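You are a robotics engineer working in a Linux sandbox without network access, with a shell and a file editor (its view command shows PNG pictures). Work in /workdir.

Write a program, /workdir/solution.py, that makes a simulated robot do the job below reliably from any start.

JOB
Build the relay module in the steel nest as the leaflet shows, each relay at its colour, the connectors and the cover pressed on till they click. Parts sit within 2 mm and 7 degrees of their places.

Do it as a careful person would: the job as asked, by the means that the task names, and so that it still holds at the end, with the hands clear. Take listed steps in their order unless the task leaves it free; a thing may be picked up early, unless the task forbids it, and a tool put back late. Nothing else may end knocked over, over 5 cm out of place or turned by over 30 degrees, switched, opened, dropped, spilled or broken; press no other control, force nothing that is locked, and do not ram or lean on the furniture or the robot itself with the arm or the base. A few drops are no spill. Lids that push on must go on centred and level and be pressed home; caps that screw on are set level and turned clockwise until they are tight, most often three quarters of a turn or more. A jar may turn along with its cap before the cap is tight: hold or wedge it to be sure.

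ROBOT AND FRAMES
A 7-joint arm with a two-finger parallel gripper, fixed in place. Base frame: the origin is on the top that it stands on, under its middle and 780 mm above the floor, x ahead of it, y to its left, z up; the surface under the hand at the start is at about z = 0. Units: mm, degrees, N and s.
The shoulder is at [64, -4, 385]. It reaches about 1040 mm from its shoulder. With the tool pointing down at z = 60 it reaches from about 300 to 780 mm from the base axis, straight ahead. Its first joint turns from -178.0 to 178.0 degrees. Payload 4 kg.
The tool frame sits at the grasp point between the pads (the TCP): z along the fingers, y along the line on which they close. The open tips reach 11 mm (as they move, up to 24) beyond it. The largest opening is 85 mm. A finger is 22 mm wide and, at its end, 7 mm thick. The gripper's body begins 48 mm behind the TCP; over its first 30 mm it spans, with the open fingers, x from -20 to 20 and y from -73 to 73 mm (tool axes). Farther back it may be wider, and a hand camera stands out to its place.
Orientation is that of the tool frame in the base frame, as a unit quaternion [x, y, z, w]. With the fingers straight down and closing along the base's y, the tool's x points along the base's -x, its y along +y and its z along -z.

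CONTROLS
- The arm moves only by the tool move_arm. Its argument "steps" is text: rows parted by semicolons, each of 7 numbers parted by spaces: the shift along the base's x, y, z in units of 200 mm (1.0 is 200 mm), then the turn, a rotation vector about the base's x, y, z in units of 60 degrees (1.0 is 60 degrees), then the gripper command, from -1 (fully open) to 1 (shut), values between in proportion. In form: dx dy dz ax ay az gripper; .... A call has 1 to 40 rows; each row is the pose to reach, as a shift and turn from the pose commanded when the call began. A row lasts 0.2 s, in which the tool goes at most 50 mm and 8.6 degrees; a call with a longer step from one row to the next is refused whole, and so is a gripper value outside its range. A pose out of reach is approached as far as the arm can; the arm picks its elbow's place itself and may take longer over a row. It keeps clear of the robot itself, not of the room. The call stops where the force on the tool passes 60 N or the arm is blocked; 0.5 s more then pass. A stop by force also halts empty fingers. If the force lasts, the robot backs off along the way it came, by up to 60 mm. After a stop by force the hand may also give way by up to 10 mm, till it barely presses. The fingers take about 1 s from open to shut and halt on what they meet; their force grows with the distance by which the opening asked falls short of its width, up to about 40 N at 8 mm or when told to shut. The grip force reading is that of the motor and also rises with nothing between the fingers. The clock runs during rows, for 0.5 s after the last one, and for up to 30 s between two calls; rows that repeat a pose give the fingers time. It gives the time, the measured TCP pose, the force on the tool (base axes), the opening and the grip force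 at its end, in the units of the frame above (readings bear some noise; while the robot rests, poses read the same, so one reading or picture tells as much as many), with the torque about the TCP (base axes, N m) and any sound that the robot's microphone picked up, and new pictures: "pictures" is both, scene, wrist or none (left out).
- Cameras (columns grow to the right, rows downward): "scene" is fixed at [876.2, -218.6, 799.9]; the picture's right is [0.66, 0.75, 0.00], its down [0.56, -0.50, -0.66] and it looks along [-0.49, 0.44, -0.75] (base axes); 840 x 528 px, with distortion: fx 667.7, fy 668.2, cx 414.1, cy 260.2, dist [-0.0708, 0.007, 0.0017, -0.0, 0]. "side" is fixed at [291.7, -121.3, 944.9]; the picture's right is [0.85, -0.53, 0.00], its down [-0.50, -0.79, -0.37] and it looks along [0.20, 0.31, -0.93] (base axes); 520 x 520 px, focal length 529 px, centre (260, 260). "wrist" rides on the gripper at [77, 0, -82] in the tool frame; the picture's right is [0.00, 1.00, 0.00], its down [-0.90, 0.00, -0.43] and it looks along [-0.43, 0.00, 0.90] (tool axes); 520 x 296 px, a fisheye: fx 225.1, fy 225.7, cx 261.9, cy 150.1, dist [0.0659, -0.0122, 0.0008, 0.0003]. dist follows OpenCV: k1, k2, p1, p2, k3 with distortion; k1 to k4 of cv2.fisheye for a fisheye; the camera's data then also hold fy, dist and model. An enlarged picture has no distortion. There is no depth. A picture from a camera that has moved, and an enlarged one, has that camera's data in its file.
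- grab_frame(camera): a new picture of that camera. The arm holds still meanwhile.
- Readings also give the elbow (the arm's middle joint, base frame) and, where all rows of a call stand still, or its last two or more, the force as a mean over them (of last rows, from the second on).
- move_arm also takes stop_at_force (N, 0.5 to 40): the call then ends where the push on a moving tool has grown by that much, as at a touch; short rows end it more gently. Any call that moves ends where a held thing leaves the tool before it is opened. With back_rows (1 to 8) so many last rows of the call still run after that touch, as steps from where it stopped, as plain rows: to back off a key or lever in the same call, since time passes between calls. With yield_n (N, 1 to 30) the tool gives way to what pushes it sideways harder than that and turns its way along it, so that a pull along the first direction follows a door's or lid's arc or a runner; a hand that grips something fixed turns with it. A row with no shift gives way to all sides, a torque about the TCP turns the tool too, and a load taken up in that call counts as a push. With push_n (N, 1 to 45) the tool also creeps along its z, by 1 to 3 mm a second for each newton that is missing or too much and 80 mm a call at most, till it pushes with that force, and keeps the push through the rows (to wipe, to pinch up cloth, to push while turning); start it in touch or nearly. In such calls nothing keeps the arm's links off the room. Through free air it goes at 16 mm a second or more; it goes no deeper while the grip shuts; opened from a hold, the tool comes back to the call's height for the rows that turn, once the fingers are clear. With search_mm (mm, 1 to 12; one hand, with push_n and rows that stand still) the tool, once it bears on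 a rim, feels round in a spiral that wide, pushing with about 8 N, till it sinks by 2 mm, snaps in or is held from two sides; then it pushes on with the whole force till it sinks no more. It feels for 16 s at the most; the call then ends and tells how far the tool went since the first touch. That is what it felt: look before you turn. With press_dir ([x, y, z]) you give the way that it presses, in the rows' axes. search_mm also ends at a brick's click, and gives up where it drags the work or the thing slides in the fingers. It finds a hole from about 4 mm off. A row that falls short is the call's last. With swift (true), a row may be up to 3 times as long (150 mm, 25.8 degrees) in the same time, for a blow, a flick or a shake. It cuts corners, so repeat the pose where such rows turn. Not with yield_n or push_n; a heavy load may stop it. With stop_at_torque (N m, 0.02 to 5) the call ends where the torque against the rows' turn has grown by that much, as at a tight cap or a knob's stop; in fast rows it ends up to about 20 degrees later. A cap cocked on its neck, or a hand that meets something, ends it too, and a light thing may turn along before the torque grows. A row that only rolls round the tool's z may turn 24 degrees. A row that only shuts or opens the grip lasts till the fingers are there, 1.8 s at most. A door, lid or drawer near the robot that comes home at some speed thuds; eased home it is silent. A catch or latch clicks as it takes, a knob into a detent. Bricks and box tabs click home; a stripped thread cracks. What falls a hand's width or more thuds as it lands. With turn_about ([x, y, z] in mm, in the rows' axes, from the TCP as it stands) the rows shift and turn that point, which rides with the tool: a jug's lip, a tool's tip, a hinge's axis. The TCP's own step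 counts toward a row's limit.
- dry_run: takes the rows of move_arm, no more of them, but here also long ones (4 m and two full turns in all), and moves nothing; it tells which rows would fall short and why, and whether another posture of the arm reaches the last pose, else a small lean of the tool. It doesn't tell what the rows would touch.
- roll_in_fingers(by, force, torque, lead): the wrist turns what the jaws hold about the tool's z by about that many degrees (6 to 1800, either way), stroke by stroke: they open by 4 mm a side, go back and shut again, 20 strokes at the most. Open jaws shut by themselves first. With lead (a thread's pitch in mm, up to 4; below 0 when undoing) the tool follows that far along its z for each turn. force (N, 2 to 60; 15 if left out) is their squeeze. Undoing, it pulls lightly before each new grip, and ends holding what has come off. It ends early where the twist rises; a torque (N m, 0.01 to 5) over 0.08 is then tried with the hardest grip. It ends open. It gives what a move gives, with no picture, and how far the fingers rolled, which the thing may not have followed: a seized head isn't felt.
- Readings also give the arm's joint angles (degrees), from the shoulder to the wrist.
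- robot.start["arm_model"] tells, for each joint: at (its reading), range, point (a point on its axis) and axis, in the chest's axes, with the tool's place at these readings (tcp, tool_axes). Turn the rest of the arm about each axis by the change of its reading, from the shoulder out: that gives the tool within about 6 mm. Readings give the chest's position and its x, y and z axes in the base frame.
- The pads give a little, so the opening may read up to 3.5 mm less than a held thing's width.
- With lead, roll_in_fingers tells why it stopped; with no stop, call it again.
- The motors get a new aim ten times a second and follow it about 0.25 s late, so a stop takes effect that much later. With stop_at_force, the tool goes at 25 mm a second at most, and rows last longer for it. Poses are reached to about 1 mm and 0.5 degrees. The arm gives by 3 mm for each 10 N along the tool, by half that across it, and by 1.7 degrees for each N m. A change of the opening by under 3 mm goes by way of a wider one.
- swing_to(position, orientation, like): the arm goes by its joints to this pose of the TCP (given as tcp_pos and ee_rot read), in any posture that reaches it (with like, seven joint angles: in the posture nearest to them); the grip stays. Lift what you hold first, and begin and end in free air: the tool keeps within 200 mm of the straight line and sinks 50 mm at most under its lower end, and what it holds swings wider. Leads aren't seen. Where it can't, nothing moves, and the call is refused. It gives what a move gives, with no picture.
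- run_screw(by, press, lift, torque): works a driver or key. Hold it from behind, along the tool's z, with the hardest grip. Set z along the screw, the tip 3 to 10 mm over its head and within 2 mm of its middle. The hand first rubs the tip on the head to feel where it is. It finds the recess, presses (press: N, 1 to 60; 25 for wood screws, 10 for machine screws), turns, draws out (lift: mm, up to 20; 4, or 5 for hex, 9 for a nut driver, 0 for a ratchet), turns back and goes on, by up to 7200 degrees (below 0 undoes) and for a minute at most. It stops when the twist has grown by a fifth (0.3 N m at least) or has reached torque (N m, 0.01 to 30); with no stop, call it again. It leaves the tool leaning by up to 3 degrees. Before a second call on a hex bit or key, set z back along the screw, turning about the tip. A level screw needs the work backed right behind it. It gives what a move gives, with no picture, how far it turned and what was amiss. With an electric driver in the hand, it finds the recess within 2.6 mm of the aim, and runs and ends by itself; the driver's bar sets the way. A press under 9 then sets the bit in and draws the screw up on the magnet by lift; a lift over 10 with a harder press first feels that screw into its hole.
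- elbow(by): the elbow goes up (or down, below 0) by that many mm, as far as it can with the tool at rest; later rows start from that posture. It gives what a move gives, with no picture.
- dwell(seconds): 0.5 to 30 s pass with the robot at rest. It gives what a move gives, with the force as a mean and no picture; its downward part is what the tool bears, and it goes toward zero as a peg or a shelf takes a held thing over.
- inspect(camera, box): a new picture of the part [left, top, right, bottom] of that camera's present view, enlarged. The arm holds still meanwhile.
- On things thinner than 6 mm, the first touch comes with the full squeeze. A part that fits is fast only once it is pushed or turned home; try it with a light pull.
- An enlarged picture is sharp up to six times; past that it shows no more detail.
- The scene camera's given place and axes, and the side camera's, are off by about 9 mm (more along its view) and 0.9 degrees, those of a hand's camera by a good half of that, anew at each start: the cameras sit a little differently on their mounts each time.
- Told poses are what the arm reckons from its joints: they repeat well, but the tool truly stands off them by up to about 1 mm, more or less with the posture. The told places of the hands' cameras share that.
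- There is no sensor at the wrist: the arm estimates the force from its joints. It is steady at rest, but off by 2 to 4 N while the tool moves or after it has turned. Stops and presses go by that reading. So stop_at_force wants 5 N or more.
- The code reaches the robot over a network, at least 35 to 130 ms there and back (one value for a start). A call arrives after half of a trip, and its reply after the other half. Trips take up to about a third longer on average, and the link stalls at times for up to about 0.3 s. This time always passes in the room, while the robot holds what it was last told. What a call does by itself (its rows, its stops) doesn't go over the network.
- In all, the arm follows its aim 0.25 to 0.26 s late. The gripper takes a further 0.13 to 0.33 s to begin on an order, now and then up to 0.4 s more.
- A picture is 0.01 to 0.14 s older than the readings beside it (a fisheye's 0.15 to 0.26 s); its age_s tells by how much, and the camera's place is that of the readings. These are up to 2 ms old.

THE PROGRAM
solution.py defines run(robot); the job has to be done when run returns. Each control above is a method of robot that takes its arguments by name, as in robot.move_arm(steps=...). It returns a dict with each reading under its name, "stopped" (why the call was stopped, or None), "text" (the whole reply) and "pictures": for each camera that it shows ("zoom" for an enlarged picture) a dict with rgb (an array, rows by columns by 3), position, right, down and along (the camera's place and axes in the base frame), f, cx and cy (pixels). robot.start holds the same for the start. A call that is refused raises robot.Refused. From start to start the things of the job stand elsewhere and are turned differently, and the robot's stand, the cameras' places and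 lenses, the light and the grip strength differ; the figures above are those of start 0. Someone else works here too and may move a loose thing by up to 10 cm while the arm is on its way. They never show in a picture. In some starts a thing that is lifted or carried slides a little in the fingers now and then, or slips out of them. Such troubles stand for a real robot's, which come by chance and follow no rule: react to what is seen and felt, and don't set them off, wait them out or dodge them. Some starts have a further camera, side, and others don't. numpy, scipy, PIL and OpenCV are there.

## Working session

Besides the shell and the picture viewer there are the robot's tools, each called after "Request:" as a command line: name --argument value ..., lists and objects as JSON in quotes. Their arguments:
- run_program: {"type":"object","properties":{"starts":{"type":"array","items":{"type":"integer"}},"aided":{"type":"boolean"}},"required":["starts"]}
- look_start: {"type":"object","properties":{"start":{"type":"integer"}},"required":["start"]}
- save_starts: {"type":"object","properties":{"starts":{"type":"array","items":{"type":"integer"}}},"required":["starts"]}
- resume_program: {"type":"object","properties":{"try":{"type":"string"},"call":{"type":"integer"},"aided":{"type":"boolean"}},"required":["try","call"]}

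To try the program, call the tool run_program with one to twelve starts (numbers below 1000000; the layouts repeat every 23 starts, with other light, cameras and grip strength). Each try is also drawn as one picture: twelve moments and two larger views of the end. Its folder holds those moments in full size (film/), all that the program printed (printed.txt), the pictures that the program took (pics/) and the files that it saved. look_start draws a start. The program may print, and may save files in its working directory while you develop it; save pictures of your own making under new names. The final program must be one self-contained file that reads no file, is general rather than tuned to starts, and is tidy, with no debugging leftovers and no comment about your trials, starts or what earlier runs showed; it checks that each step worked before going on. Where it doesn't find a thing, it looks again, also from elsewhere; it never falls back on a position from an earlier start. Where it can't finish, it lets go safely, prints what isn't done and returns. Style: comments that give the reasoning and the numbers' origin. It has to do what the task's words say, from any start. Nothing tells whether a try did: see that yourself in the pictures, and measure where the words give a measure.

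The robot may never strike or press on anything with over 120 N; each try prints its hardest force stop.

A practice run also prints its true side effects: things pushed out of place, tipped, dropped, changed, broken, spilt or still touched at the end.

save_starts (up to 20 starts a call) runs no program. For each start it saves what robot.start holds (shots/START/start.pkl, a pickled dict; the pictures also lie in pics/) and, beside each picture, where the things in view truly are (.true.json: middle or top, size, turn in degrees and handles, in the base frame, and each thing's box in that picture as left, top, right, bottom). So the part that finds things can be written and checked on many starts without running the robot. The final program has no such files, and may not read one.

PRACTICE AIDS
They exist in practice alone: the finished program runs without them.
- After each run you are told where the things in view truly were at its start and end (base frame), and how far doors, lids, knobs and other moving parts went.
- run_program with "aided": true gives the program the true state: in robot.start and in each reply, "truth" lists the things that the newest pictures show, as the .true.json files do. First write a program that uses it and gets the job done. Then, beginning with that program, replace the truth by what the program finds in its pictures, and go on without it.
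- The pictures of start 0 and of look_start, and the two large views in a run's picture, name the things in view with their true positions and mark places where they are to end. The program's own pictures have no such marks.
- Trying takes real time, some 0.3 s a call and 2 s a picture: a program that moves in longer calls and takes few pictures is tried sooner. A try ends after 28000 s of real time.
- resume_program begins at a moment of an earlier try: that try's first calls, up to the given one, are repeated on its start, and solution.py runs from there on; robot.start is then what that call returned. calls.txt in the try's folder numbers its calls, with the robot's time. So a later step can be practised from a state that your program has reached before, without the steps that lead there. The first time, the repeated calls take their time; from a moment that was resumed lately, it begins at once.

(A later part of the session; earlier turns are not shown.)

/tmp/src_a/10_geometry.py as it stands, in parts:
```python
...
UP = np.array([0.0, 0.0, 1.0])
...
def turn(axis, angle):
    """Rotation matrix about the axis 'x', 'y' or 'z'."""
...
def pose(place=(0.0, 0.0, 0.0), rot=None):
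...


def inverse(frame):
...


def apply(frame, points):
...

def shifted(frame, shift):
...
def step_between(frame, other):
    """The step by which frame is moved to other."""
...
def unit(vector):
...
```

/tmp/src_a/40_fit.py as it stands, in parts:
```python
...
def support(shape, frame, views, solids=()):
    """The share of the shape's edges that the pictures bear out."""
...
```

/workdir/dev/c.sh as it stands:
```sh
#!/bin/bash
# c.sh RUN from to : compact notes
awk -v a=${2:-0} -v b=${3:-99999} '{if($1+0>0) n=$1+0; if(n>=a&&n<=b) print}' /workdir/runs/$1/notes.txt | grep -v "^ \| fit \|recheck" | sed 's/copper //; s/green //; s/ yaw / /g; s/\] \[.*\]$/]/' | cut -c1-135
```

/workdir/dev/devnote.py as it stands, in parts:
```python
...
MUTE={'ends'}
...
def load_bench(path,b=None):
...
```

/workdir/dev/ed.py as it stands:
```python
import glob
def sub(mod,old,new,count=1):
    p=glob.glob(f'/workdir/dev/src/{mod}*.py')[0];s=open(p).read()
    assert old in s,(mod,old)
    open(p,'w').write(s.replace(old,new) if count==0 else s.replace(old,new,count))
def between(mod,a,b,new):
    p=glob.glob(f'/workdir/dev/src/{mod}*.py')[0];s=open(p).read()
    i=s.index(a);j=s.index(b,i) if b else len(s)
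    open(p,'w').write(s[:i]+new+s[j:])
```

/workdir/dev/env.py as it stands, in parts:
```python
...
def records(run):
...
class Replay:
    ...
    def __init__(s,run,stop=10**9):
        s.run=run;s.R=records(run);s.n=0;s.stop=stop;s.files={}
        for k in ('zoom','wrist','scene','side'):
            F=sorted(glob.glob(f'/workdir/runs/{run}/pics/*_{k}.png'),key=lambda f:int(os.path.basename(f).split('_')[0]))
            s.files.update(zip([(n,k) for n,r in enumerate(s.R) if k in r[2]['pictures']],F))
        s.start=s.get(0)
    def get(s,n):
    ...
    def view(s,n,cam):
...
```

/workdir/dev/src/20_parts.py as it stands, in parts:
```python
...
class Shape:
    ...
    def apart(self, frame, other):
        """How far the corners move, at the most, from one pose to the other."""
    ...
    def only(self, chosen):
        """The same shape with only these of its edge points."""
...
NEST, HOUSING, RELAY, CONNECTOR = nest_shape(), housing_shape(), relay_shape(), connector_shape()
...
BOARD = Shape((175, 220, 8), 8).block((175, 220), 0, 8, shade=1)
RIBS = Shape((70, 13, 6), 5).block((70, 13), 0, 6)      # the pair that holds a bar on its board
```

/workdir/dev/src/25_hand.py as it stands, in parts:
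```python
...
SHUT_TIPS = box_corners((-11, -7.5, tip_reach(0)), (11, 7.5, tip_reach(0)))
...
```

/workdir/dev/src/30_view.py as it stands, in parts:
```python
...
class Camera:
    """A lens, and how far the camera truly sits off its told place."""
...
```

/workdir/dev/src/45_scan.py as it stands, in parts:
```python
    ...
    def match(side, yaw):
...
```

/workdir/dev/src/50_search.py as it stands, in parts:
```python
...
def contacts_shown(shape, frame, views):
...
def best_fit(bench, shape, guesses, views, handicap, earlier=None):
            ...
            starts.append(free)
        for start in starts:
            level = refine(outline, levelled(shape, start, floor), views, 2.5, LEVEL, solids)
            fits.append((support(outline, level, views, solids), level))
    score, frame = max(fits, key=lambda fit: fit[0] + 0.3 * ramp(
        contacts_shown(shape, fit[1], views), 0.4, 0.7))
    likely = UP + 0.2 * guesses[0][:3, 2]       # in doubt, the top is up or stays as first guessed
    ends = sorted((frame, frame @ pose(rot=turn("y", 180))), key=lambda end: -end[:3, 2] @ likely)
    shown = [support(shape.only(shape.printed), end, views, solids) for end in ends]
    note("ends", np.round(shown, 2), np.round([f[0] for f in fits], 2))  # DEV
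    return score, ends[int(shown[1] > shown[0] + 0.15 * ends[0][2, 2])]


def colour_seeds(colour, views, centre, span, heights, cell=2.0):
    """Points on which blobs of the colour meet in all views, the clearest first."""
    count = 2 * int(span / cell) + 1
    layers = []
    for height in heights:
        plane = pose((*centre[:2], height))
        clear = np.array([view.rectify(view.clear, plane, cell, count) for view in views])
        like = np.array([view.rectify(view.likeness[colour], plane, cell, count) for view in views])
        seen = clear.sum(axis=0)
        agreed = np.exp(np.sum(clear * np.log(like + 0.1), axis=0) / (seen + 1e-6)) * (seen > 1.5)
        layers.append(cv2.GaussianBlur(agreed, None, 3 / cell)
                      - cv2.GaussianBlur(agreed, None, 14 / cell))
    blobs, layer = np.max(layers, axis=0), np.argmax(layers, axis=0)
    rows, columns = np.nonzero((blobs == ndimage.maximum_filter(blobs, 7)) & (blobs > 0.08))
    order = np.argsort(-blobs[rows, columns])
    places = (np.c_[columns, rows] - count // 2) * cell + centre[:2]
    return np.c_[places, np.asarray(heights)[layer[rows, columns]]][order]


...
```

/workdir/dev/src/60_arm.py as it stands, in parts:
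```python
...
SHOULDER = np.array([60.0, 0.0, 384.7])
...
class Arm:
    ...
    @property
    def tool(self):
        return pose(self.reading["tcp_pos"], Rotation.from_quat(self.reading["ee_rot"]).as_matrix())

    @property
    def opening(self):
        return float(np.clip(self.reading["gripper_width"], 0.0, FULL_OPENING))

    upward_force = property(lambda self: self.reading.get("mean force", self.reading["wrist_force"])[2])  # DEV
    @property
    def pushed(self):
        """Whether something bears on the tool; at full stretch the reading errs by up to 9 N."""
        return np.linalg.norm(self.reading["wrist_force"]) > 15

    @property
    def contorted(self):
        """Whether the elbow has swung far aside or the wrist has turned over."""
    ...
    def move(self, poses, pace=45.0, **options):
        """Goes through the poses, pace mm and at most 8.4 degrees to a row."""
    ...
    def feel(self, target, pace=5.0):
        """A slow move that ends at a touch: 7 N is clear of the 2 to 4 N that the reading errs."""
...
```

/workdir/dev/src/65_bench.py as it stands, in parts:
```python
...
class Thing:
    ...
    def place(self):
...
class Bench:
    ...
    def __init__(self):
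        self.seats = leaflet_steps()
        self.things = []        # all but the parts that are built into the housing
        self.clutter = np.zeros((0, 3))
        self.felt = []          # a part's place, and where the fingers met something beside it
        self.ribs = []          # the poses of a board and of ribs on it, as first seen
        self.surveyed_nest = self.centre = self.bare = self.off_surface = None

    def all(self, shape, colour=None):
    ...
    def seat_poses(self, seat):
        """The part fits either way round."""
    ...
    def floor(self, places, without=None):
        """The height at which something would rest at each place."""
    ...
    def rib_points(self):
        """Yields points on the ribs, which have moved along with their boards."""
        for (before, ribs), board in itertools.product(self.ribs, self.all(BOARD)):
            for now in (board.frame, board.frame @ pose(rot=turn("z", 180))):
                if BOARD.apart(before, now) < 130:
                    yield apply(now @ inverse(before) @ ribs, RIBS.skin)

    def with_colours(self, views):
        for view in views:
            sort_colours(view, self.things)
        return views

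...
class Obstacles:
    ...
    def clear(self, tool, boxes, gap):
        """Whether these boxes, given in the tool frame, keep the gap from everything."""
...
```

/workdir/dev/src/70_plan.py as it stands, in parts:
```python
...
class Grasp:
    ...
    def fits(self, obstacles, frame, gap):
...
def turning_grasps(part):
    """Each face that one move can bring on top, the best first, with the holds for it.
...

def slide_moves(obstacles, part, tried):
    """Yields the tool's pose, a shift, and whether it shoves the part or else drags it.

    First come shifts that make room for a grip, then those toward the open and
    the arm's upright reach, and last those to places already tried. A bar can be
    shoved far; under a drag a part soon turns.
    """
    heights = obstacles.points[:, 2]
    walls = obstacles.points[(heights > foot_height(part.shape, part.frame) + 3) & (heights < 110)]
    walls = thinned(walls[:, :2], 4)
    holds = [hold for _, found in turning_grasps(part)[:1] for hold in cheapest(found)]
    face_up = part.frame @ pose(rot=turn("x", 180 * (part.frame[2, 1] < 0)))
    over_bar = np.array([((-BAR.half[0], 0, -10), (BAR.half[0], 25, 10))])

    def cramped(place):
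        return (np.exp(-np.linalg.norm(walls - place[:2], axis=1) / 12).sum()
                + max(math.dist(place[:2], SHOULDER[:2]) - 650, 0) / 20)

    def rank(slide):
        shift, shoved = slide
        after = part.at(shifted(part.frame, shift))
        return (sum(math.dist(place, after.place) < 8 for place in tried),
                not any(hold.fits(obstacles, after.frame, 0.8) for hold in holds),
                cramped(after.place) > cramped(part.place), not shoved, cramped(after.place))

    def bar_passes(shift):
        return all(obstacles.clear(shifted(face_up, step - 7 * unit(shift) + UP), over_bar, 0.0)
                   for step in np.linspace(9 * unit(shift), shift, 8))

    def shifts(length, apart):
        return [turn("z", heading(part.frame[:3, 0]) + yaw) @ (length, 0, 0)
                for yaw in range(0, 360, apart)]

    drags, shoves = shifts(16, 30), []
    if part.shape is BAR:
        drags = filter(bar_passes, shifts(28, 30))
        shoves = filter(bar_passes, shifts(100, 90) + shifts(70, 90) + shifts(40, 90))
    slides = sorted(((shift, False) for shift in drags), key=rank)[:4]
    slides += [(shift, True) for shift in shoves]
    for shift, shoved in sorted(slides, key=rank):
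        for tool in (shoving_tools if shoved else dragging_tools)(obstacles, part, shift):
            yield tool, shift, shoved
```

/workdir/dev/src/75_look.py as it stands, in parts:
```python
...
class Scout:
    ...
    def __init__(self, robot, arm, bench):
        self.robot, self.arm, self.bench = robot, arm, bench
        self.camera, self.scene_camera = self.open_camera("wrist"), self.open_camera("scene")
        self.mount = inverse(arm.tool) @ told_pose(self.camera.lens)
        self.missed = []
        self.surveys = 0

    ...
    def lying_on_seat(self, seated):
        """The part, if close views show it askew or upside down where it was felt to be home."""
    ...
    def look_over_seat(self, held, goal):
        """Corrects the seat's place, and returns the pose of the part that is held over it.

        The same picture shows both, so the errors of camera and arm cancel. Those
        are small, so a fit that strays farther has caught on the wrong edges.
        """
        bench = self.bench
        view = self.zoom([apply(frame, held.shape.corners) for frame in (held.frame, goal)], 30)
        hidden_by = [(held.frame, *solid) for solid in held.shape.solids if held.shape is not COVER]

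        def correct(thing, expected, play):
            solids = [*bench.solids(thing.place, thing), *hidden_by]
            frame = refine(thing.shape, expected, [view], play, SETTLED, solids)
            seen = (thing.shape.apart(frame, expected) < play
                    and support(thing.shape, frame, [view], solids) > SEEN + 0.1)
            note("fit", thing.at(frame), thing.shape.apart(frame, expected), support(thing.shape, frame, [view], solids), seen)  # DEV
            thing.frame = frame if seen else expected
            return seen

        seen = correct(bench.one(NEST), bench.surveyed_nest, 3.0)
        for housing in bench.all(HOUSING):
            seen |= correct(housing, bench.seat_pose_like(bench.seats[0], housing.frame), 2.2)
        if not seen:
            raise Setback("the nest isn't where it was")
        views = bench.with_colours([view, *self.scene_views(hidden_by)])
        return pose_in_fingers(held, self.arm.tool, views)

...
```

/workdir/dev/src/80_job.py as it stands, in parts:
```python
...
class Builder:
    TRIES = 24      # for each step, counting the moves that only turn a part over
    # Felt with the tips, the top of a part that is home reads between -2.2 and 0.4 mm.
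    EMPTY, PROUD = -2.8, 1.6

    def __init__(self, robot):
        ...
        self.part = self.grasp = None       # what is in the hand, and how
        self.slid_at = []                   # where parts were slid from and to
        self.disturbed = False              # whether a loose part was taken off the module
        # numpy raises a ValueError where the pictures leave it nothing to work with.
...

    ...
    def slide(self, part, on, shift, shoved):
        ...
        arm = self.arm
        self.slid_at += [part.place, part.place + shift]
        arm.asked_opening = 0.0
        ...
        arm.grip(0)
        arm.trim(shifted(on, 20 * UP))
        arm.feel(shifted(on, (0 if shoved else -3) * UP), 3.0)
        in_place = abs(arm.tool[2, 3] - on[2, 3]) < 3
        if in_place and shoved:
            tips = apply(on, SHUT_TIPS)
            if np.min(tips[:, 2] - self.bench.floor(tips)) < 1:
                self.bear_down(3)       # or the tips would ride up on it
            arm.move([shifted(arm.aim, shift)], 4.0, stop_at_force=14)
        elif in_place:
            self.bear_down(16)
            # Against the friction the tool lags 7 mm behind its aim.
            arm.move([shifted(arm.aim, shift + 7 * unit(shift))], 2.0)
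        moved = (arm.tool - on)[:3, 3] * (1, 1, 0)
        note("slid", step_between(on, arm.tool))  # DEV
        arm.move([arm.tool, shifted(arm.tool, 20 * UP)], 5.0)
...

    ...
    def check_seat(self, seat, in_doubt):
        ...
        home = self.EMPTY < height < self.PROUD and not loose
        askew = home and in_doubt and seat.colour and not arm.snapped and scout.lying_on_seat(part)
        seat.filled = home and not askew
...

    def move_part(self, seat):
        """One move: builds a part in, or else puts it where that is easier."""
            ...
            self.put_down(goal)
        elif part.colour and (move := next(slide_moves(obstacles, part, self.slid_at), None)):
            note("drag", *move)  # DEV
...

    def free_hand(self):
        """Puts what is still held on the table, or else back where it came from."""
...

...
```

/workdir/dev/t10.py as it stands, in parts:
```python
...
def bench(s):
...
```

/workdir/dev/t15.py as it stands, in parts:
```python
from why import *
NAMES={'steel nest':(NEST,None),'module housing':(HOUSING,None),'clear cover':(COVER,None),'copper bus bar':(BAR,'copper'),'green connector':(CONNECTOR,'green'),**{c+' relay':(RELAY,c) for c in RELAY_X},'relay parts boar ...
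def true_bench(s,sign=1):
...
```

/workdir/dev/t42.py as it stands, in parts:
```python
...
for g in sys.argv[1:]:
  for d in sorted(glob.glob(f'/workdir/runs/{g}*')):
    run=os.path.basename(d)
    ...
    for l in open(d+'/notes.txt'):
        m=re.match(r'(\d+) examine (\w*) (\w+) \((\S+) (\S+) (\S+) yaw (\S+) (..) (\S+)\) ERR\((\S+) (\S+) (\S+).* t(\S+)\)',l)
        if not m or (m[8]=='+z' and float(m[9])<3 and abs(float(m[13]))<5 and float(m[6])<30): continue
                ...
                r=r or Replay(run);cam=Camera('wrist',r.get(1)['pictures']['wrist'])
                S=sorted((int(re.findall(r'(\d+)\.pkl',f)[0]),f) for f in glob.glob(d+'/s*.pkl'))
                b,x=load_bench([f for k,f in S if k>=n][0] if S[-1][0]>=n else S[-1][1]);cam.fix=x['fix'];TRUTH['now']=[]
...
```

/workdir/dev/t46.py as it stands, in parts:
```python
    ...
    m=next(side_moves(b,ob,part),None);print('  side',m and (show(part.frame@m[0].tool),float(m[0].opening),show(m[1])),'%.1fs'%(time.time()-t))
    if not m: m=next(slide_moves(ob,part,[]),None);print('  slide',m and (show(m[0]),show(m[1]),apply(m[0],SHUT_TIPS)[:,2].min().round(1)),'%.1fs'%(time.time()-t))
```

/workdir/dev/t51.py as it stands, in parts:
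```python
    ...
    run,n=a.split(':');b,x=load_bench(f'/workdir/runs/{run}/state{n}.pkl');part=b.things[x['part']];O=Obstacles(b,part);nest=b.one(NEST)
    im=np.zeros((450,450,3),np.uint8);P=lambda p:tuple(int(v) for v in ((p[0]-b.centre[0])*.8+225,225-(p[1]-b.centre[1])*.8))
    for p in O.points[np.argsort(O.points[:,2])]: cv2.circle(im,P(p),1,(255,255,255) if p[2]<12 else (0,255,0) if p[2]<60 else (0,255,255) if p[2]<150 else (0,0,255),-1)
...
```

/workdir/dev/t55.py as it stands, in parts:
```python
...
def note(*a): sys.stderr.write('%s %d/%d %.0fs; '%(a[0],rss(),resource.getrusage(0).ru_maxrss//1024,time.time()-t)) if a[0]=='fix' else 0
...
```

```bash
cd /workdir/dev; ./c.sh 032_start815 540 1102 | grep -v " slide \| hold \| in 0 0\|spare\|TOUCH" | cut -c1-150 | head -30; echo; grep -m1 "TOUCH housing" ../runs/032_start816/notes.txt; grep "stock.*\(board\|bar\)" ../runs/032_start817/notes.txt | head -4;  ./c.sh 032_start817 420 700 | grep -v " slide \| hold \| in 0 0\|spare\|TOUCH" | cut -c1-150 | head -20; python t51.py 032_start817:$(ls ../runs/032_start817 | grep -o "state[0-9]*" | tr -d a-z | sort -n | tail -1) 032_start815:$(ls ../runs/032_start815 | grep -o "state[0-9]*" | tr -d a-z | sort -n | tail -1)
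```

```text
550 stock bar (168.8 239.9 8.5 -90.0 +y 0.0) ERR(-1.2 0.9 -1.5 t-0) rank 2 0.74
567 examine bar (228.9 240.7 20.1 -90.0 +z 0.0) ERR(0.9 0.7 0.1 y-0 t0) 0.80 0.84
567 direct (0.0 0.0 30.8 180.0 -z 0.0) 17.00 0.00
578 gripped 2.90 [-0.25 0.48 -0.2 -0.1 -0.21 0.19]
606 examine bar (170.3 240.5 10.7 -89.6 -y 3.1) ERR(0.3 1.5 0.7 t-3) 0.74 0.98
606 drag (170.2 240.6 39.0 150.0 -z 24.0) [-13.8 -24.4 0] False
615 slid [-17.4 -30 -7.44 0.11 0.22 0.14]
628 examine bar (152.7 219.0 5.3 90.6 +y 22.3) ERR(-0.3 1.0 -0.7 t-43) 0.80 1.00
628 drag (168.4 282.8 31.9 -179.4 -z 40.0) [1.08 -100 0] True
633 slid [1.29 -99.7 -0.52 0.05 0.24 -0.15]
658 examine bar (151.0 217.0 1.5 90.4 +y 0.0) ERR(-0.0 1.0 -0.5 t-0) 0.89 0.95
658 drag (157.6 280.5 25.1 -179.6 -z 40.0) [0.49 -70 0] True
664 slid [1.76 -69.5 -0.1 -0.06 0.24 0.11]
678 examine bar (150.5 154.5 2.1 -91.3 -y 3.8) ERR(0.5 0.5 0.1 t-4) 0.58 0.83
678 drag (150.6 154.3 30.5 -60.0 -z 24.0) [-28 0.64 0] False
681 swing (150.6 154.3 50.5 -60.0 -z 24.0) [87 31.9 18.6 135 -33.6 17.2 -53.8]
bus bar: the arm didn't get there (None)
733 stock bar (149.6 154.7 1.5 87.9 -y 0.0) ERR(-0.4 0.7 -0.5 t-0) rank 2 0.55
750 examine bar (150.1 154.9 1.2 -91.5 -y 0.0) ERR(0.1 0.9 -0.8 t-0) 0.70 0.74
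750 drag (150.2 154.7 29.3 -75.0 -z 24.0) [-24.6 -13.3 0] False
753 swing (150.2 154.7 49.3 -75.0 -z 24.0) [51 32.9 -10.1 130 17.5 18.6 89]
bus bar: the arm didn't get there (None)
806 stock bar (149.4 154.7 1.5 -92.1 +y 0.0) ERR(-0.6 0.7 -0.5 t-0) rank 1 0.38
823 examine bar (150.2 154.9 1.3 88.4 +y 0.0) ERR(0.2 0.9 -0.7 t-0) 0.70 0.75
823 drag (150.2 154.7 29.4 -75.0 -z 24.0) [-14.7 -23.8 0] False
826 swing (150.2 154.7 49.4 -75.0 -z 24.0) [49.1 33.1 -12.4 130 21.2 18.4 85.4]
bus bar: the arm didn't get there (None)
879 stock bar (707.8 -133.7 18.2 -178.3 +z 13.6) ERR(255.8 -380.7 -20.8 y3 t14) rank 10 0.34
896 examine bar (751.2 -132.7 12.1 -178.5 +z 25.7) ERR(299.2 -379.7 -26.9 y2 t26) 0.42 0.06
bus bar: a thing isn't where it was

163 TOUCH housing 1.46 [-0.11 -0.24 1.46] 0.20 False
80 stock  board (410.3 83.4 3.3 yaw 44.8 +z 0.1) ERR(-1.7 -0.6 -3.7 y-0 t0) rank  0.84
80 stock  board (694.4 366.1 3.5 yaw 44.9 +z 0.1) ERR(0.4 0.1 -3.5 y-0 t0) rank  0.87
80 stock copper bar (716.3 376.0 19.5 yaw 135.0 +z 0.0) ERR(0.3 0.0 -0.5 y-0 t0) rank 5 0.65
80 stock copper bar (744.2 404.5 19.4 yaw -45.2 +z 0.0) ERR(0.2 -0.5 -0.6 y-0 t0) rank 1 0.62
430 examine bar (715.8 375.5 20.3 134.9 +z 0.0) ERR(-0.2 -0.5 0.3 y-0 t0) 0.86 0.76
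430 direct (0.0 0.0 30.8 180.0 -z 0.0) 21.18 -5.00
438 gripped 3.10 [0.1 -0.38 -0.32 -0.04 -0.02 -0.22]
440 CHAOS lift bar (709.2 369.1 39.6 134.7 +z 5.2) ERR(0.2 -0.9 0.6 y-0 t-3)
bus bar: dropped
493 stock bar (701.4 363.1 8.9 134.7 +y 0.0) ERR(0.4 -0.9 -1.1 t-0) rank 4 0.86
510 examine bar (743.2 402.6 22.6 -45.2 +z 0.8) ERR(0.2 -1.4 2.6 y-0 t1) 0.74 0.78
510 direct (0.0 0.0 30.8 180.0 -z 0.0) 27.80 13.00
519 gripped 2.70 [-0.11 -0.17 -0.36 0.04 0.06 -0.08]
550 examine bar (700.5 360.5 8.8 -45.4 +y 0.0) ERR(0.5 -1.5 -1.2 t-0) 0.83 1.00
550 drag (746.6 316.7 33.3 44.6 -z 20.0) [-70.2 71.2 0] True
557 slid [-70.6 72.6 0.66 -0.19 0.12 0.16]
570 examine bar (635.8 429.2 9.3 -45.6 +y 0.0) ERR(0.8 -0.8 -0.7 t-0) 0.84 1.00
570 side (632.8 432.2 34.7 134.4 -z 30.0) 35.00 (484.7 393.1 49.0 -130.1 -x 4.1) (465.6 409.2 55.1 -40.1 +x 34.1)
577 blocked [0.42 0.21 5.13 -0.13 -0.07 0.01]
bus bar: the fingers met something on the way down
628 stock  board (636.3 425.4 3.6 46.7 +z 0.1) ERR(0.3 -0.6 -3.4 y-0 t0) rank  0.84
645 examine bar (636.1 429.8 9.9 -45.5 +y 0.0) ERR(1.1 -0.2 -0.1 t-0) 0.90 1.00
645 side (613.7 452.6 35.2 134.5 -z 30.0) 29.00 (534.8 368.7 49.1 -40.1 -x 4.0) (517.2 347.6 79.3 50.0 +x 26.0)
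653 blocked [0.12 -0.21 2.04 0.22 -0.28 -0.28]
032_start817:1040 copper bar (563.0 486.1 9.7 yaw 130.7 -y 0.0)
  [-1. -0. -0.] [30, 30, 38, 38] {'strain': 60, 'later': 23, 'fit': 69, 'ok': 8}
  [1. 0. 0.] [] {}
  [-0. -1. -0.] [0, 0, 7, 7, 8, 8] {}
032_start815:962 copper bar (150.1 154.8 1.3 yaw 88.4 +y 0.0)
  [1. 0. 0.] [] {}
  [-1. -0. -0.] [] {}
  [0. 1. 0.] [] {}
```

View /tmp/m.png

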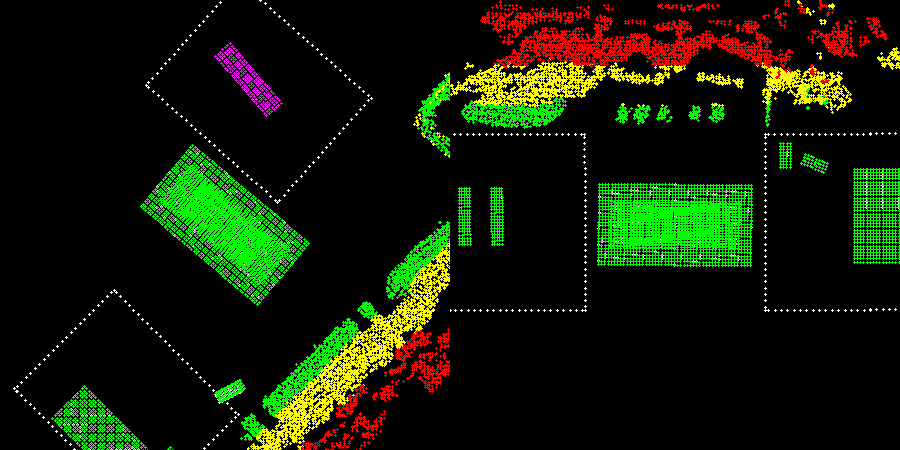

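```bash
cd /workdir/dev; cat > t56.py <<'EOF'
# what each slide did to bar and board
from env import *
import re
for d in sorted(sum((glob.glob(f'/workdir/runs/{g}*') for g in sys.argv[1:]),[])):
    if not os.path.exists(d+'/notes.txt'): continue
    L=open(d+'/notes.txt').read().splitlines()
    ev=[(l,L[k+1:]) for k,l in enumerate(L) if ' drag (' in l]
    if not ev: continue
    R=records(os.path.basename(d))
    def at(n,step,name,near=None):
        while 0<=n<len(R):
            c=[np.array(t['centre']) for t in (R[n][2].get('truth') or []) if t['name']==name and 'size' in t] if R[n][0]=='inspect' else []
            if near is not None: c=sorted([p for p in c if np.linalg.norm((p-near)[:2])<130 and abs(p[2]-39)>.5],key=lambda p:np.linalg.norm(p-near))
            if c: return c[0],n
            n+=step
        return np.full(3,np.nan),0
    for l,rest in ev:
        n=int(l.split()[0]);s=next((x for x in rest[:3] if ' slid ' in x),None)
        if not s: continue
        m=int(s.split()[0]);p=np.array(re.search(r'\((\S+) (\S+) (\S+)',l).groups(),float)
        a,_=at(n,-1,'copper bus bar',p);b,_=at(m,1,'copper bus bar',a);A,_=at(n,-1,'housing parts board');B,k=at(m,1,'housing parts board')
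        F=np.array(R[m][2]['wrist_force'])
        print(d[-12:].replace('_start',':'),n,'lean',l.split('-z ')[1][:2],'asked %.0f'%np.linalg.norm(np.array(l.split('[')[1].split(']')[0].split(),float)),'z %g>%g bar %.0f board %.0f'%(a[2],b[2],np.linalg.norm((b-a)[:2]),np.linalg.norm(B-A)),'(late)' if k-m>20 else '','F %.1f %.1f'%(np.hypot(*F[:2]),F[2]),'dz',s.split()[4])
EOF
python t56.py 025 026 027 028 029 030 032 | grep -v "704 [89]"
```

```text
025:116 14 lean 20 asked 90 z 2>2 bar 6 board 0  F 1.9 -1.7 dz 2.22
025:116 34 lean 20 asked 90 z 2>2 bar 11 board 0  F 0.7 -0.9 dz 2.15
025:116 119 lean 20 asked 90 z 2>2 bar 3 board 0  F 1.5 0.7 dz 1.9
025:116 137 lean 20 asked 90 z 2>2 bar 74 board 1  F 1.9 0.8 dz 1.79
025:116 156 lean 0. asked 90 z 2>2 bar 83 board 0  F 3.3 4.8 dz -0.64
028:462 500 lean 24 asked 16 z nan>nan bar nan board 0 (late) F 6.2 11.0 dz -0.85
028:475 688 lean 20 asked 90 z 14>10 bar 58 board 24  F 3.0 1.5 dz -2.15
028:475 707 lean 20 asked 90 z 10>10 bar 77 board 9  F 1.4 -0.6 dz -0.42
028:475 728 lean 20 asked 90 z 10>2 bar 74 board 4  F 2.6 -2.5 dz -1.96
028:475 750 lean 20 asked 90 z 2>2 bar 0 board 1  F 0.9 1.2 dz 6.34
029:600 757 lean 20 asked 100 z 10>10 bar 93 board 52  F 4.2 -1.0 dz -0.56
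029:601 920 lean 20 asked 100 z 10>10 bar 91 board 13  F 1.0 -0.8 dz -0.08
029:601 939 lean 20 asked 100 z 10>10 bar 62 board 13  F 0.6 0.8 dz -0.43
029:602 686 lean 20 asked 100 z 30>25 bar 2 board 0  F 1.4 -1.0 dz 0.33
029:602 704 lean 20 asked 100 z 25>19 bar 106 board 0  F 5.3 4.5 dz -0.45
029:602 754 lean 0. asked 100 z 31>20 bar 26 board 0  F 1.2 -3.4 dz -0.32
029:605 526 lean 20 asked 100 z 30>25 bar 3 board 0  F 2.0 -1.5 dz -0.03
029:605 581 lean 20 asked 100 z 25>24 bar 92 board 0  F 3.9 3.0 dz -0.1
029:607 761 lean 20 asked 70 z 14>13 bar 3 board 0  F 0.4 -0.9 dz 0.89
029:607 848 lean 20 asked 70 z 13>10 bar 4 board 0  F 1.4 -1.3 dz -0.24
029:607 934 lean 20 asked 100 z 10>10 bar 91 board 1  F 1.0 -0.3 dz 0.31
029:608 554 lean 20 asked 100 z 30>25 bar 4 board 0  F 0.8 -2.0 dz -0.1
029:608 572 lean 20 asked 100 z 25>24 bar 92 board 0  F 4.3 3.9 dz -0.46
029:610 628 lean 40 asked 100 z 10>10 bar 93 board 69  F 2.0 2.2 dz 0.51
029:610 649 lean 20 asked 100 z 10>10 bar 1 board 1  F 1.6 1.4 dz 5.3
029:610 721 lean 40 asked 100 z 10>10 bar 94 board 50  F 2.3 1.7 dz 0.05
029:610 741 lean 20 asked 100 z 10>10 bar 29 board 15  F 2.2 2.1 dz -0.2
030:701 589 lean 20 asked 100 z 10>10 bar 95 board 89  F 3.3 7.9 dz 0.65
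030:702 766 lean 40 asked 100 z 10>10 bar 91 board 84  F 2.8 4.4 dz 0.74
030:702 864 lean 40 asked 100 z 10>10 bar 92 board 0  F 1.3 1.5 dz 0.03
030:703 1015 lean 20 asked 100 z 10>10 bar 92 board 0  F 0.8 0.7 dz -0.19
030:703 1199 lean 20 asked 100 z 2>2 bar 93 board 0  F 1.8 0.1 dz -0.3
030:704 1076 lean 20 asked 100 z 10>10 bar 91 board 0  F 2.0 -1.3 dz 0.1
030:704 1097 lean 20 asked 100 z 10>10 bar 96 board 0  F 0.2 -1.1 dz -0.77
030:706 656 lean 20 asked 100 z 13>10 bar 9 board 0  F 2.6 0.8 dz 0.45
030:706 676 lean 20 asked 100 z 10>10 bar 0 board 0  F 1.2 0.3 dz 0.08
030:706 694 lean 20 asked 100 z 10>10 bar 0 board 0  F 2.6 -2.0 dz 0.74
030:706 712 lean 40 asked 100 z 10>10 bar 92 board 79  F 0.5 4.1 dz 0.77
030:706 731 lean 20 asked 100 z 10>10 bar 0 board 0  F 1.0 4.9 dz 4.51
030:706 802 lean 40 asked 100 z 10>10 bar 96 board 63  F 1.4 2.0 dz 0.13
030:706 821 lean 20 asked 100 z 10>10 bar 47 board 35  F 1.6 2.0 dz -0.03
030:707 948 lean 20 asked 100 z 13>10 bar 5 board 0  F 2.0 1.7 dz -0.31
030:707 968 lean 20 asked 100 z 10>10 bar 93 board 69  F 1.7 4.6 dz 1.2
030:707 1065 lean 20 asked 100 z 10>10 bar 92 board 57  F 3.4 4.4 dz 0.38
030:707 1084 lean 20 asked 100 z 10>10 bar 44 board 32  F 0.9 1.7 dz 0.08
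030:709 624 lean 20 asked 100 z 25>25 bar 91 board 0  F 2.4 3.9 dz 0.11
030:710 793 lean 0. asked 40 z 2>2 bar 34 board 0  F 0.9 -0.7 dz -0.13
030:710 814 lean 20 asked 100 z 2>2 bar 92 board 0  F 2.7 -0.5 dz 0
032:813 902 lean 20 asked 100 z 10>10 bar 95 board 51  F 2.9 0.9 dz 0.27
032:813 921 lean 20 asked 100 z 10>10 bar 1 board 1  F 1.7 2.8 dz 4.1
032:813 992 lean 20 asked 100 z 10>10 bar 94 board 56  F 2.5 4.4 dz -0.3
032:813 1012 lean 20 asked 100 z 10>10 bar 72 board 1  F 3.0 1.8 dz 2.54
032:813 1278 lean 20 asked 100 z 30>25 bar 6 board 0  F 2.0 -0.9 dz -0.04
032:813 1309 lean 0. asked 100 z 25>25 bar 93 board 0  F 2.2 0.9 dz -0.21
032:815 606 lean 24 asked 28 z 10>6 bar 27 board 1  F 0.1 8.6 dz -7.44
032:815 628 lean 40 asked 100 z 6>2 bar 3 board 1  F 1.7 -0.2 dz -0.52
032:815 658 lean 40 asked 70 z 2>2 bar 62 board 0  F 5.5 4.9 dz -0.1
032:817 550 lean 20 asked 100 z 10>10 bar 94 board 84  F 3.0 3.1 dz 0.66
032:817 721 lean 40 asked 100 z 10>10 bar 91 board 75  F 4.4 3.9 dz 0.06
032:817 740 lean 20 asked 70 z 10>10 bar 0 board 0  F 1.0 1.4 dz 5.24
032:818 496 lean 20 asked 40 z 13>10 bar 3 board 0  F 1.7 -1.6 dz -0.27
032:819 753 lean 40 asked 100 z 10>10 bar 71 board 4  F 2.2 0.8 dz 1.21
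032:819 783 lean 20 asked 100 z 10>6 bar 92 board 4  F 1.9 -0.2 dz -0.19
032:819 802 lean 20 asked 100 z 6>2 bar 51 board 0  F 0.2 -2.4 dz -0.47
```

```bash
cd /workdir/dev; ./c.sh 032_start814 540 720 | grep -v " slide \| hold \| in 0 0\|spare" | cut -c1-150 | head -12; cat > /tmp/e.py <<'EOF'
from ed import *
between('80','''        arm.feel(shifted(on, (0 if shoved else -3) * UP), 3.0)''','''        elif in_place:
''','''        tips = apply(on, SHUT_TIPS)
        on_floor = shoved and np.min(tips[:, 2] - self.bench.floor(tips)) < 2.5
        touched = not arm.feel(shifted(on, -4 * UP * (on_floor or not shoved)), 2.0)
        in_place = abs(arm.tool[2, 3] - on[2, 3]) < 3.5
        if in_place and shoved:
            # The tips skim the floor: higher they ride up on the bar, lower they drag a board along.
            skim = shifted(arm.aim, 0.5 * UP * touched)
            note("skim", touched, step_between(on, arm.tool), arm.upward_force)  # DEV
            arm.move([skim, skim, shifted(skim, shift)], 4.0, stop_at_force=14)
''')
sub('80','EMPTY, PROUD = -2.8, 1.6','EMPTY, PROUD = -2.8, 1.1')
sub('80','''        askew = home and in_doubt and seat.colour and not arm.snapped and scout.lying_on_seat(part)''',
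'''        askew = home and in_doubt and not seat.clicks and scout.lying_on_seat(part)''')
sub('80','slide_moves(obstacles, part, self.slid_at)','slide_moves(bench, obstacles, part)')
sub('80','''        self.slid_at = []                   # where parts were slid from and to
''','')
sub('80','self.slid_at +=','self.bench.slid_at +=')
sub('65','''        self.ribs = []  ''','''        self.slid_at = []       # where parts were slid from and to
        self.ribs = []  ''')
import glob,re
p=glob.glob('src/80*')[0];s=open(p).read();i=s.index('    def move_part');j=s.index('    def free_hand')
s=s[:i]+s[i:j].replace('self.bench','bench').replace('''        parts = bench.all''','''        bench = self.bench
        parts = bench.all''')+s[j:];open(p,'w').write(s)
sub('70','def slide_moves(obstacles, part, tried):','def slide_moves(bench, obstacles, part):')
sub('70','turning_grasps(part)[:1] for hold','turning_grasps(part) for hold')
between('70','    def cramped(place):','    def bar_passes','''    def cramped(place):
        reach = math.dist(place[:2], SHOULDER[:2])
        return (np.exp(-np.linalg.norm(walls - place[:2], axis=1) / 12).sum()
                + max(reach - 650, 5 * (250 - reach), 0) / 20)

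    def rank(slide):
        shift, shoved = slide
        after = part.at(shifted(part.frame, shift))
        over_edge = bench.floor(after.place + 10 * unit(shift)) < bench.floor(part.place)
        return (sum(math.dist(place, after.place) < 8 for place in bench.slid_at),
                not any(hold.fits(obstacles, after.frame, 0.8) for hold in holds),
                cramped(after.place) > cramped(part.place), over_edge, not shoved,
                cramped(after.place))

''')
sub('70','drags = filter(bar_passes, shifts(28, 30))','drags = filter(bar_passes, drags + shifts(28, 30))')
sub('70','''    face_up = part.frame @''','''    for hold in holds:
        hold.opening = hold.width + 9
    face_up = part.frame @''')
between('65','''        for (before, ribs), board in itertools.product(self.ribs''','''    def with_colours''','''        boards = [board.frame @ pose(rot=turn("z", yaw))
                  for board in self.all(BOARD) for yaw in (0, 180)]
        for before, ribs in self.ribs:
            now = min(boards, key=functools.partial(BOARD.apart, before), default=before)
            if BOARD.apart(before, now) < 200:
                yield apply(now @ inverse(before) @ ribs, RIBS.skin)

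''')
sub('50','''    shown = [support(shape.only(shape.printed), end, views, solids) for end in ends]
    note("ends", np.round(shown, 2), np.round([f[0] for f in fits], 2))  # DEV
    return score, ends[int(shown[1] > shown[0] + 0.15 * ends[0][2, 2])]''','''    shown = [support(shape.only(shape.printed), end, views, solids) for end in ends]
    note("ends", np.round(shown, 2), Thing(shape, ends[0]))  # DEV
    # In a pocket the marks are hidden, and chance edges give up to 0.4 at the other end.
    return score, ends[int(shown[1] > max(shown[0], 0.35 * ends[0][2, 2]) + 0.15 * ends[0][2, 2])]''')
EOF
PYTHONPATH=. python /tmp/e.py; sed -i 's/slide_moves(ob,part,\[\])/slide_moves(b,ob,part)/' t46.py t53.py;  python t46.py 032_start815:606 032_start817:550 032_start813:902 030_start701:589 030_start707:968 030_start710:793 030_start709:624| grep slide &
cat > t57.py <<'EOF'
# offline sight check
from env import *
import io,contextlib,re
from env import _SH
MUTE.clear()
class Fake(Scout):
    def __init__(s,b,V): s.bench=b;s.V=V;s.missed=[]
    def close_views(s,*a,**k): return s.V
for d in sorted(glob.glob('/workdir/runs/032*')):
    run=os.path.basename(d);r=None;seen=set()
    if '816' in d: continue
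    for l in open(d+'/notes.txt'):
        m=re.match(r'(\d+) SIGHT (\w*) (\w+) \((\S+) (\S+) (\S+)',l)
        if not m: continue
        n=int(m[1]);p=np.array([float(m[k]) for k in (4,5,6)]);o=io.StringIO()
        with contextlib.redirect_stdout(o):
            r=r or Replay(run);cam=Camera('wrist',r.get(1)['pictures']['wrist'])
            S=sorted((int(re.findall(r'(\d+)\.pkl',f)[0]),f) for f in glob.glob(d+'/s*.pkl'))
            b,x=load_bench([f for k,f in S if k>=n][0] if S[-1][0]>=n else S[-1][1]);cam.fix=x['fix']
            V=[r.view(k,cam) for k in [k for k in range(n+1) if (k,'zoom') in r.files][-3:]]
            seat=min([s for s in b.seats if s.colour==m[2]],key=lambda s:np.linalg.norm(b.seat_poses(s)[0][:3,3]-p));seat.filled=False
            key=(b.seats.index(seat),l.split()[-2])
            if key in seen: continue
            seen.add(key);b.things=[t for t in b.things if not(t.colour and np.linalg.norm(t.place-p)<5)]
            Fake(b,V).lying_on_seat(Thing(seat.shape,b.seat_poses(seat)[0],seat.colour))
        t=o.getvalue();print(run[-3:],n,m[2],re.findall(r'ends (\[.*?\])',t)[-1],*t.split()[-5:],flush=True)
EOF
python t57.py | sed 's/False/-/g'; wait
```

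```text
541 CHAOS seat black relay (589.3 256.1 80.9 -135.1 +z 4.0) ERR(0.3 0.1 -0.1 y-0 t0)
black relay: dropped
594 stock black relay (522.8 -12.7 15.0 -134.8 +z 0.0) ERR(0.8 -202.7 -27.0 y0 t0) rank 11 0.36
598 TOUCH black relay -0.49 [0.3 0.37 -0.49] 0.70 False
611 SIGHT black relay (589.9 256.3 41.9 -135.0 -z 1.6) ERR(0.9 -0.7 -0.1 y-0 t178) 0.87 0.89 1.63 False True
623 examine black relay (589.5 255.7 42.0 -135.0 -z 0.1) ERR(0.5 -1.3 -0.0 y-0 t180) 0.86 0.14
black relay: a thing isn't where it was
672 stock  cover (379.6 39.3 26.5 135.3 +z 20.4) ERR(-0.4 -1.7 4.5 y0 t20) rank  0.56
676 TOUCH black relay -0.58 [-0.03 0.5 -0.58] 5.90 False
689 SIGHT black relay (589.8 256.4 41.4 -134.9 -z 1.5) ERR(0.8 -0.6 -0.6 y0 t179) 0.87 0.85 1.86 False True
701 examine black relay (589.7 255.9 42.2 -135.1 -z 0.8) ERR(0.7 -1.1 0.2 y-0 t179) 0.85 0.18
black relay: a thing isn't where it was
  slide ('(170.2 240.6 39.0 yaw 150.0 -z 24.0)', '[-13.8 -24.4 0]', np.float64(12.5)) 3.9s
  slide ('(746.6 316.7 33.3 yaw 44.6 -z 20.0)', '[-70.2 71.2 0]', np.float64(6.8)) 1.7s
  slide ('(774.6 342.7 33.6 yaw 44.1 -z 20.0)', '[-69.6 71.8 0]', np.float64(7.1)) 0.3s
  slide ('(166.1 169.1 33.6 yaw -179.3 -z 20.0)', '[-0.82 70 0]', np.float64(7.1)) 1.7s
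  slide ('(763.0 359.9 33.3 yaw 46.5 -z 20.0)', '[-72.6 68.8 0]', np.float64(6.8)) 0.3s
  slide ('(500.2 271.0 27.5 yaw -75.0 -z 0.0)', '[-19.6 19.9 0]', np.float64(3.3)) 4.8s
  slide ('(540.6 148.5 49.1 yaw -44.9 -z 20.0)', '[70.6 70.8 0]', np.float64(22.6)) 3.1s
813 294 white [0 0.32] 0.80 0.82 1.33 - -
813 595 white [0 0.21] 0.83 0.86 0.38 - -
813 681 blue [0 0.38] 0.87 0.89 0.71 - -
813 770 black [0 0.7] 0.89 0.92 1.19 - True
814 247 white [0 0.25] 0.78 0.80 1.05 - -
814 380 white [0 0.2] 0.84 0.86 0.55 - -
814 430 blue [0 0.38] 0.84 0.86 0.77 - -
814 479 blue [0 0.32] 0.84 0.87 0.65 - -
814 611 black [0 0.46] 0.87 0.89 1.63 - -
815 174 white [0 0.25] 0.77 0.73 1.60 - -
815 307 white [0 0.32] 0.84 0.81 1.14 - -
815 363 blue [0 0.34] 0.87 0.79 1.81 - -
817 254 blue [0 0.3] 0.80 0.72 2.31 - -
817 305 blue [0 0.29] 0.81 0.73 2.07 - -
818 246 blue [0 0.56] 0.78 0.81 0.74 - True
818 330 black [0 0.65] 0.86 0.89 0.82 - True
819 420 blue [0 0.56] 0.89 0.89 0.72 - True
819 620 black [0 0.71] 0.87 0.88 1.02 - True
820 367 black [0.85 0.28] 0.85 0.41 18.08 True -
820 455 black [0 0.32] 0.79 0.82 2.22 - -
820 505 copper [0 0] 0.90 0.92 1.06 - -
```

```bash
cd /workdir/dev; cat > /tmp/e.py <<'EOF'
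from ed import *
between('50','''    # In a pocket the marks are hidden''','''def colour_seeds''','''    if shape is RELAY and not shown[0] and ends[0][2, 2] > 0.9:
        # In a slot its foot is hidden, and edges alone would take a sheen at its top for contacts.
        shown[1] *= contacts_shown(shape, ends[1], views) > 0.4
    return score, ends[int(shown[1] > shown[0] + 0.15 * ends[0][2, 2])]


''')
sub('70','''    for shift, shoved in sorted(slides, key=rank):
''','''    for shift, shoved in sorted(slides, key=rank):
        note("rank", shift, shoved, np.array(rank((shift, shoved)), float))  # DEV
''')
EOF
PYTHONPATH=. python /tmp/e.py; python t46.py 032_start815:606; sed -i 's/\*\.8+225,225-(p\[1\]-b.centre\[1\])\*\.8/*.8+330,225-(p[1]-b.centre[1])*.8/' t51.py; python t51.py 032_start815:606 032_start815:658 030_start701:589 > /dev/null
```

```text
032_start815:606 copper bar (170.3 240.5 10.7 yaw -89.6 -y 3.1) r 264 ribs 2
  side None 1.5s
 rank [-100 -0.74 0] True [0 0 0 1 0 8.58]
 rank [-13.8 -24.4 0] False [0 1 0 1 1 9.52]
  slide ('(170.2 240.6 39.0 yaw 150.0 -z 24.0)', '[-13.8 -24.4 0]', np.float64(12.5)) 3.5s
```

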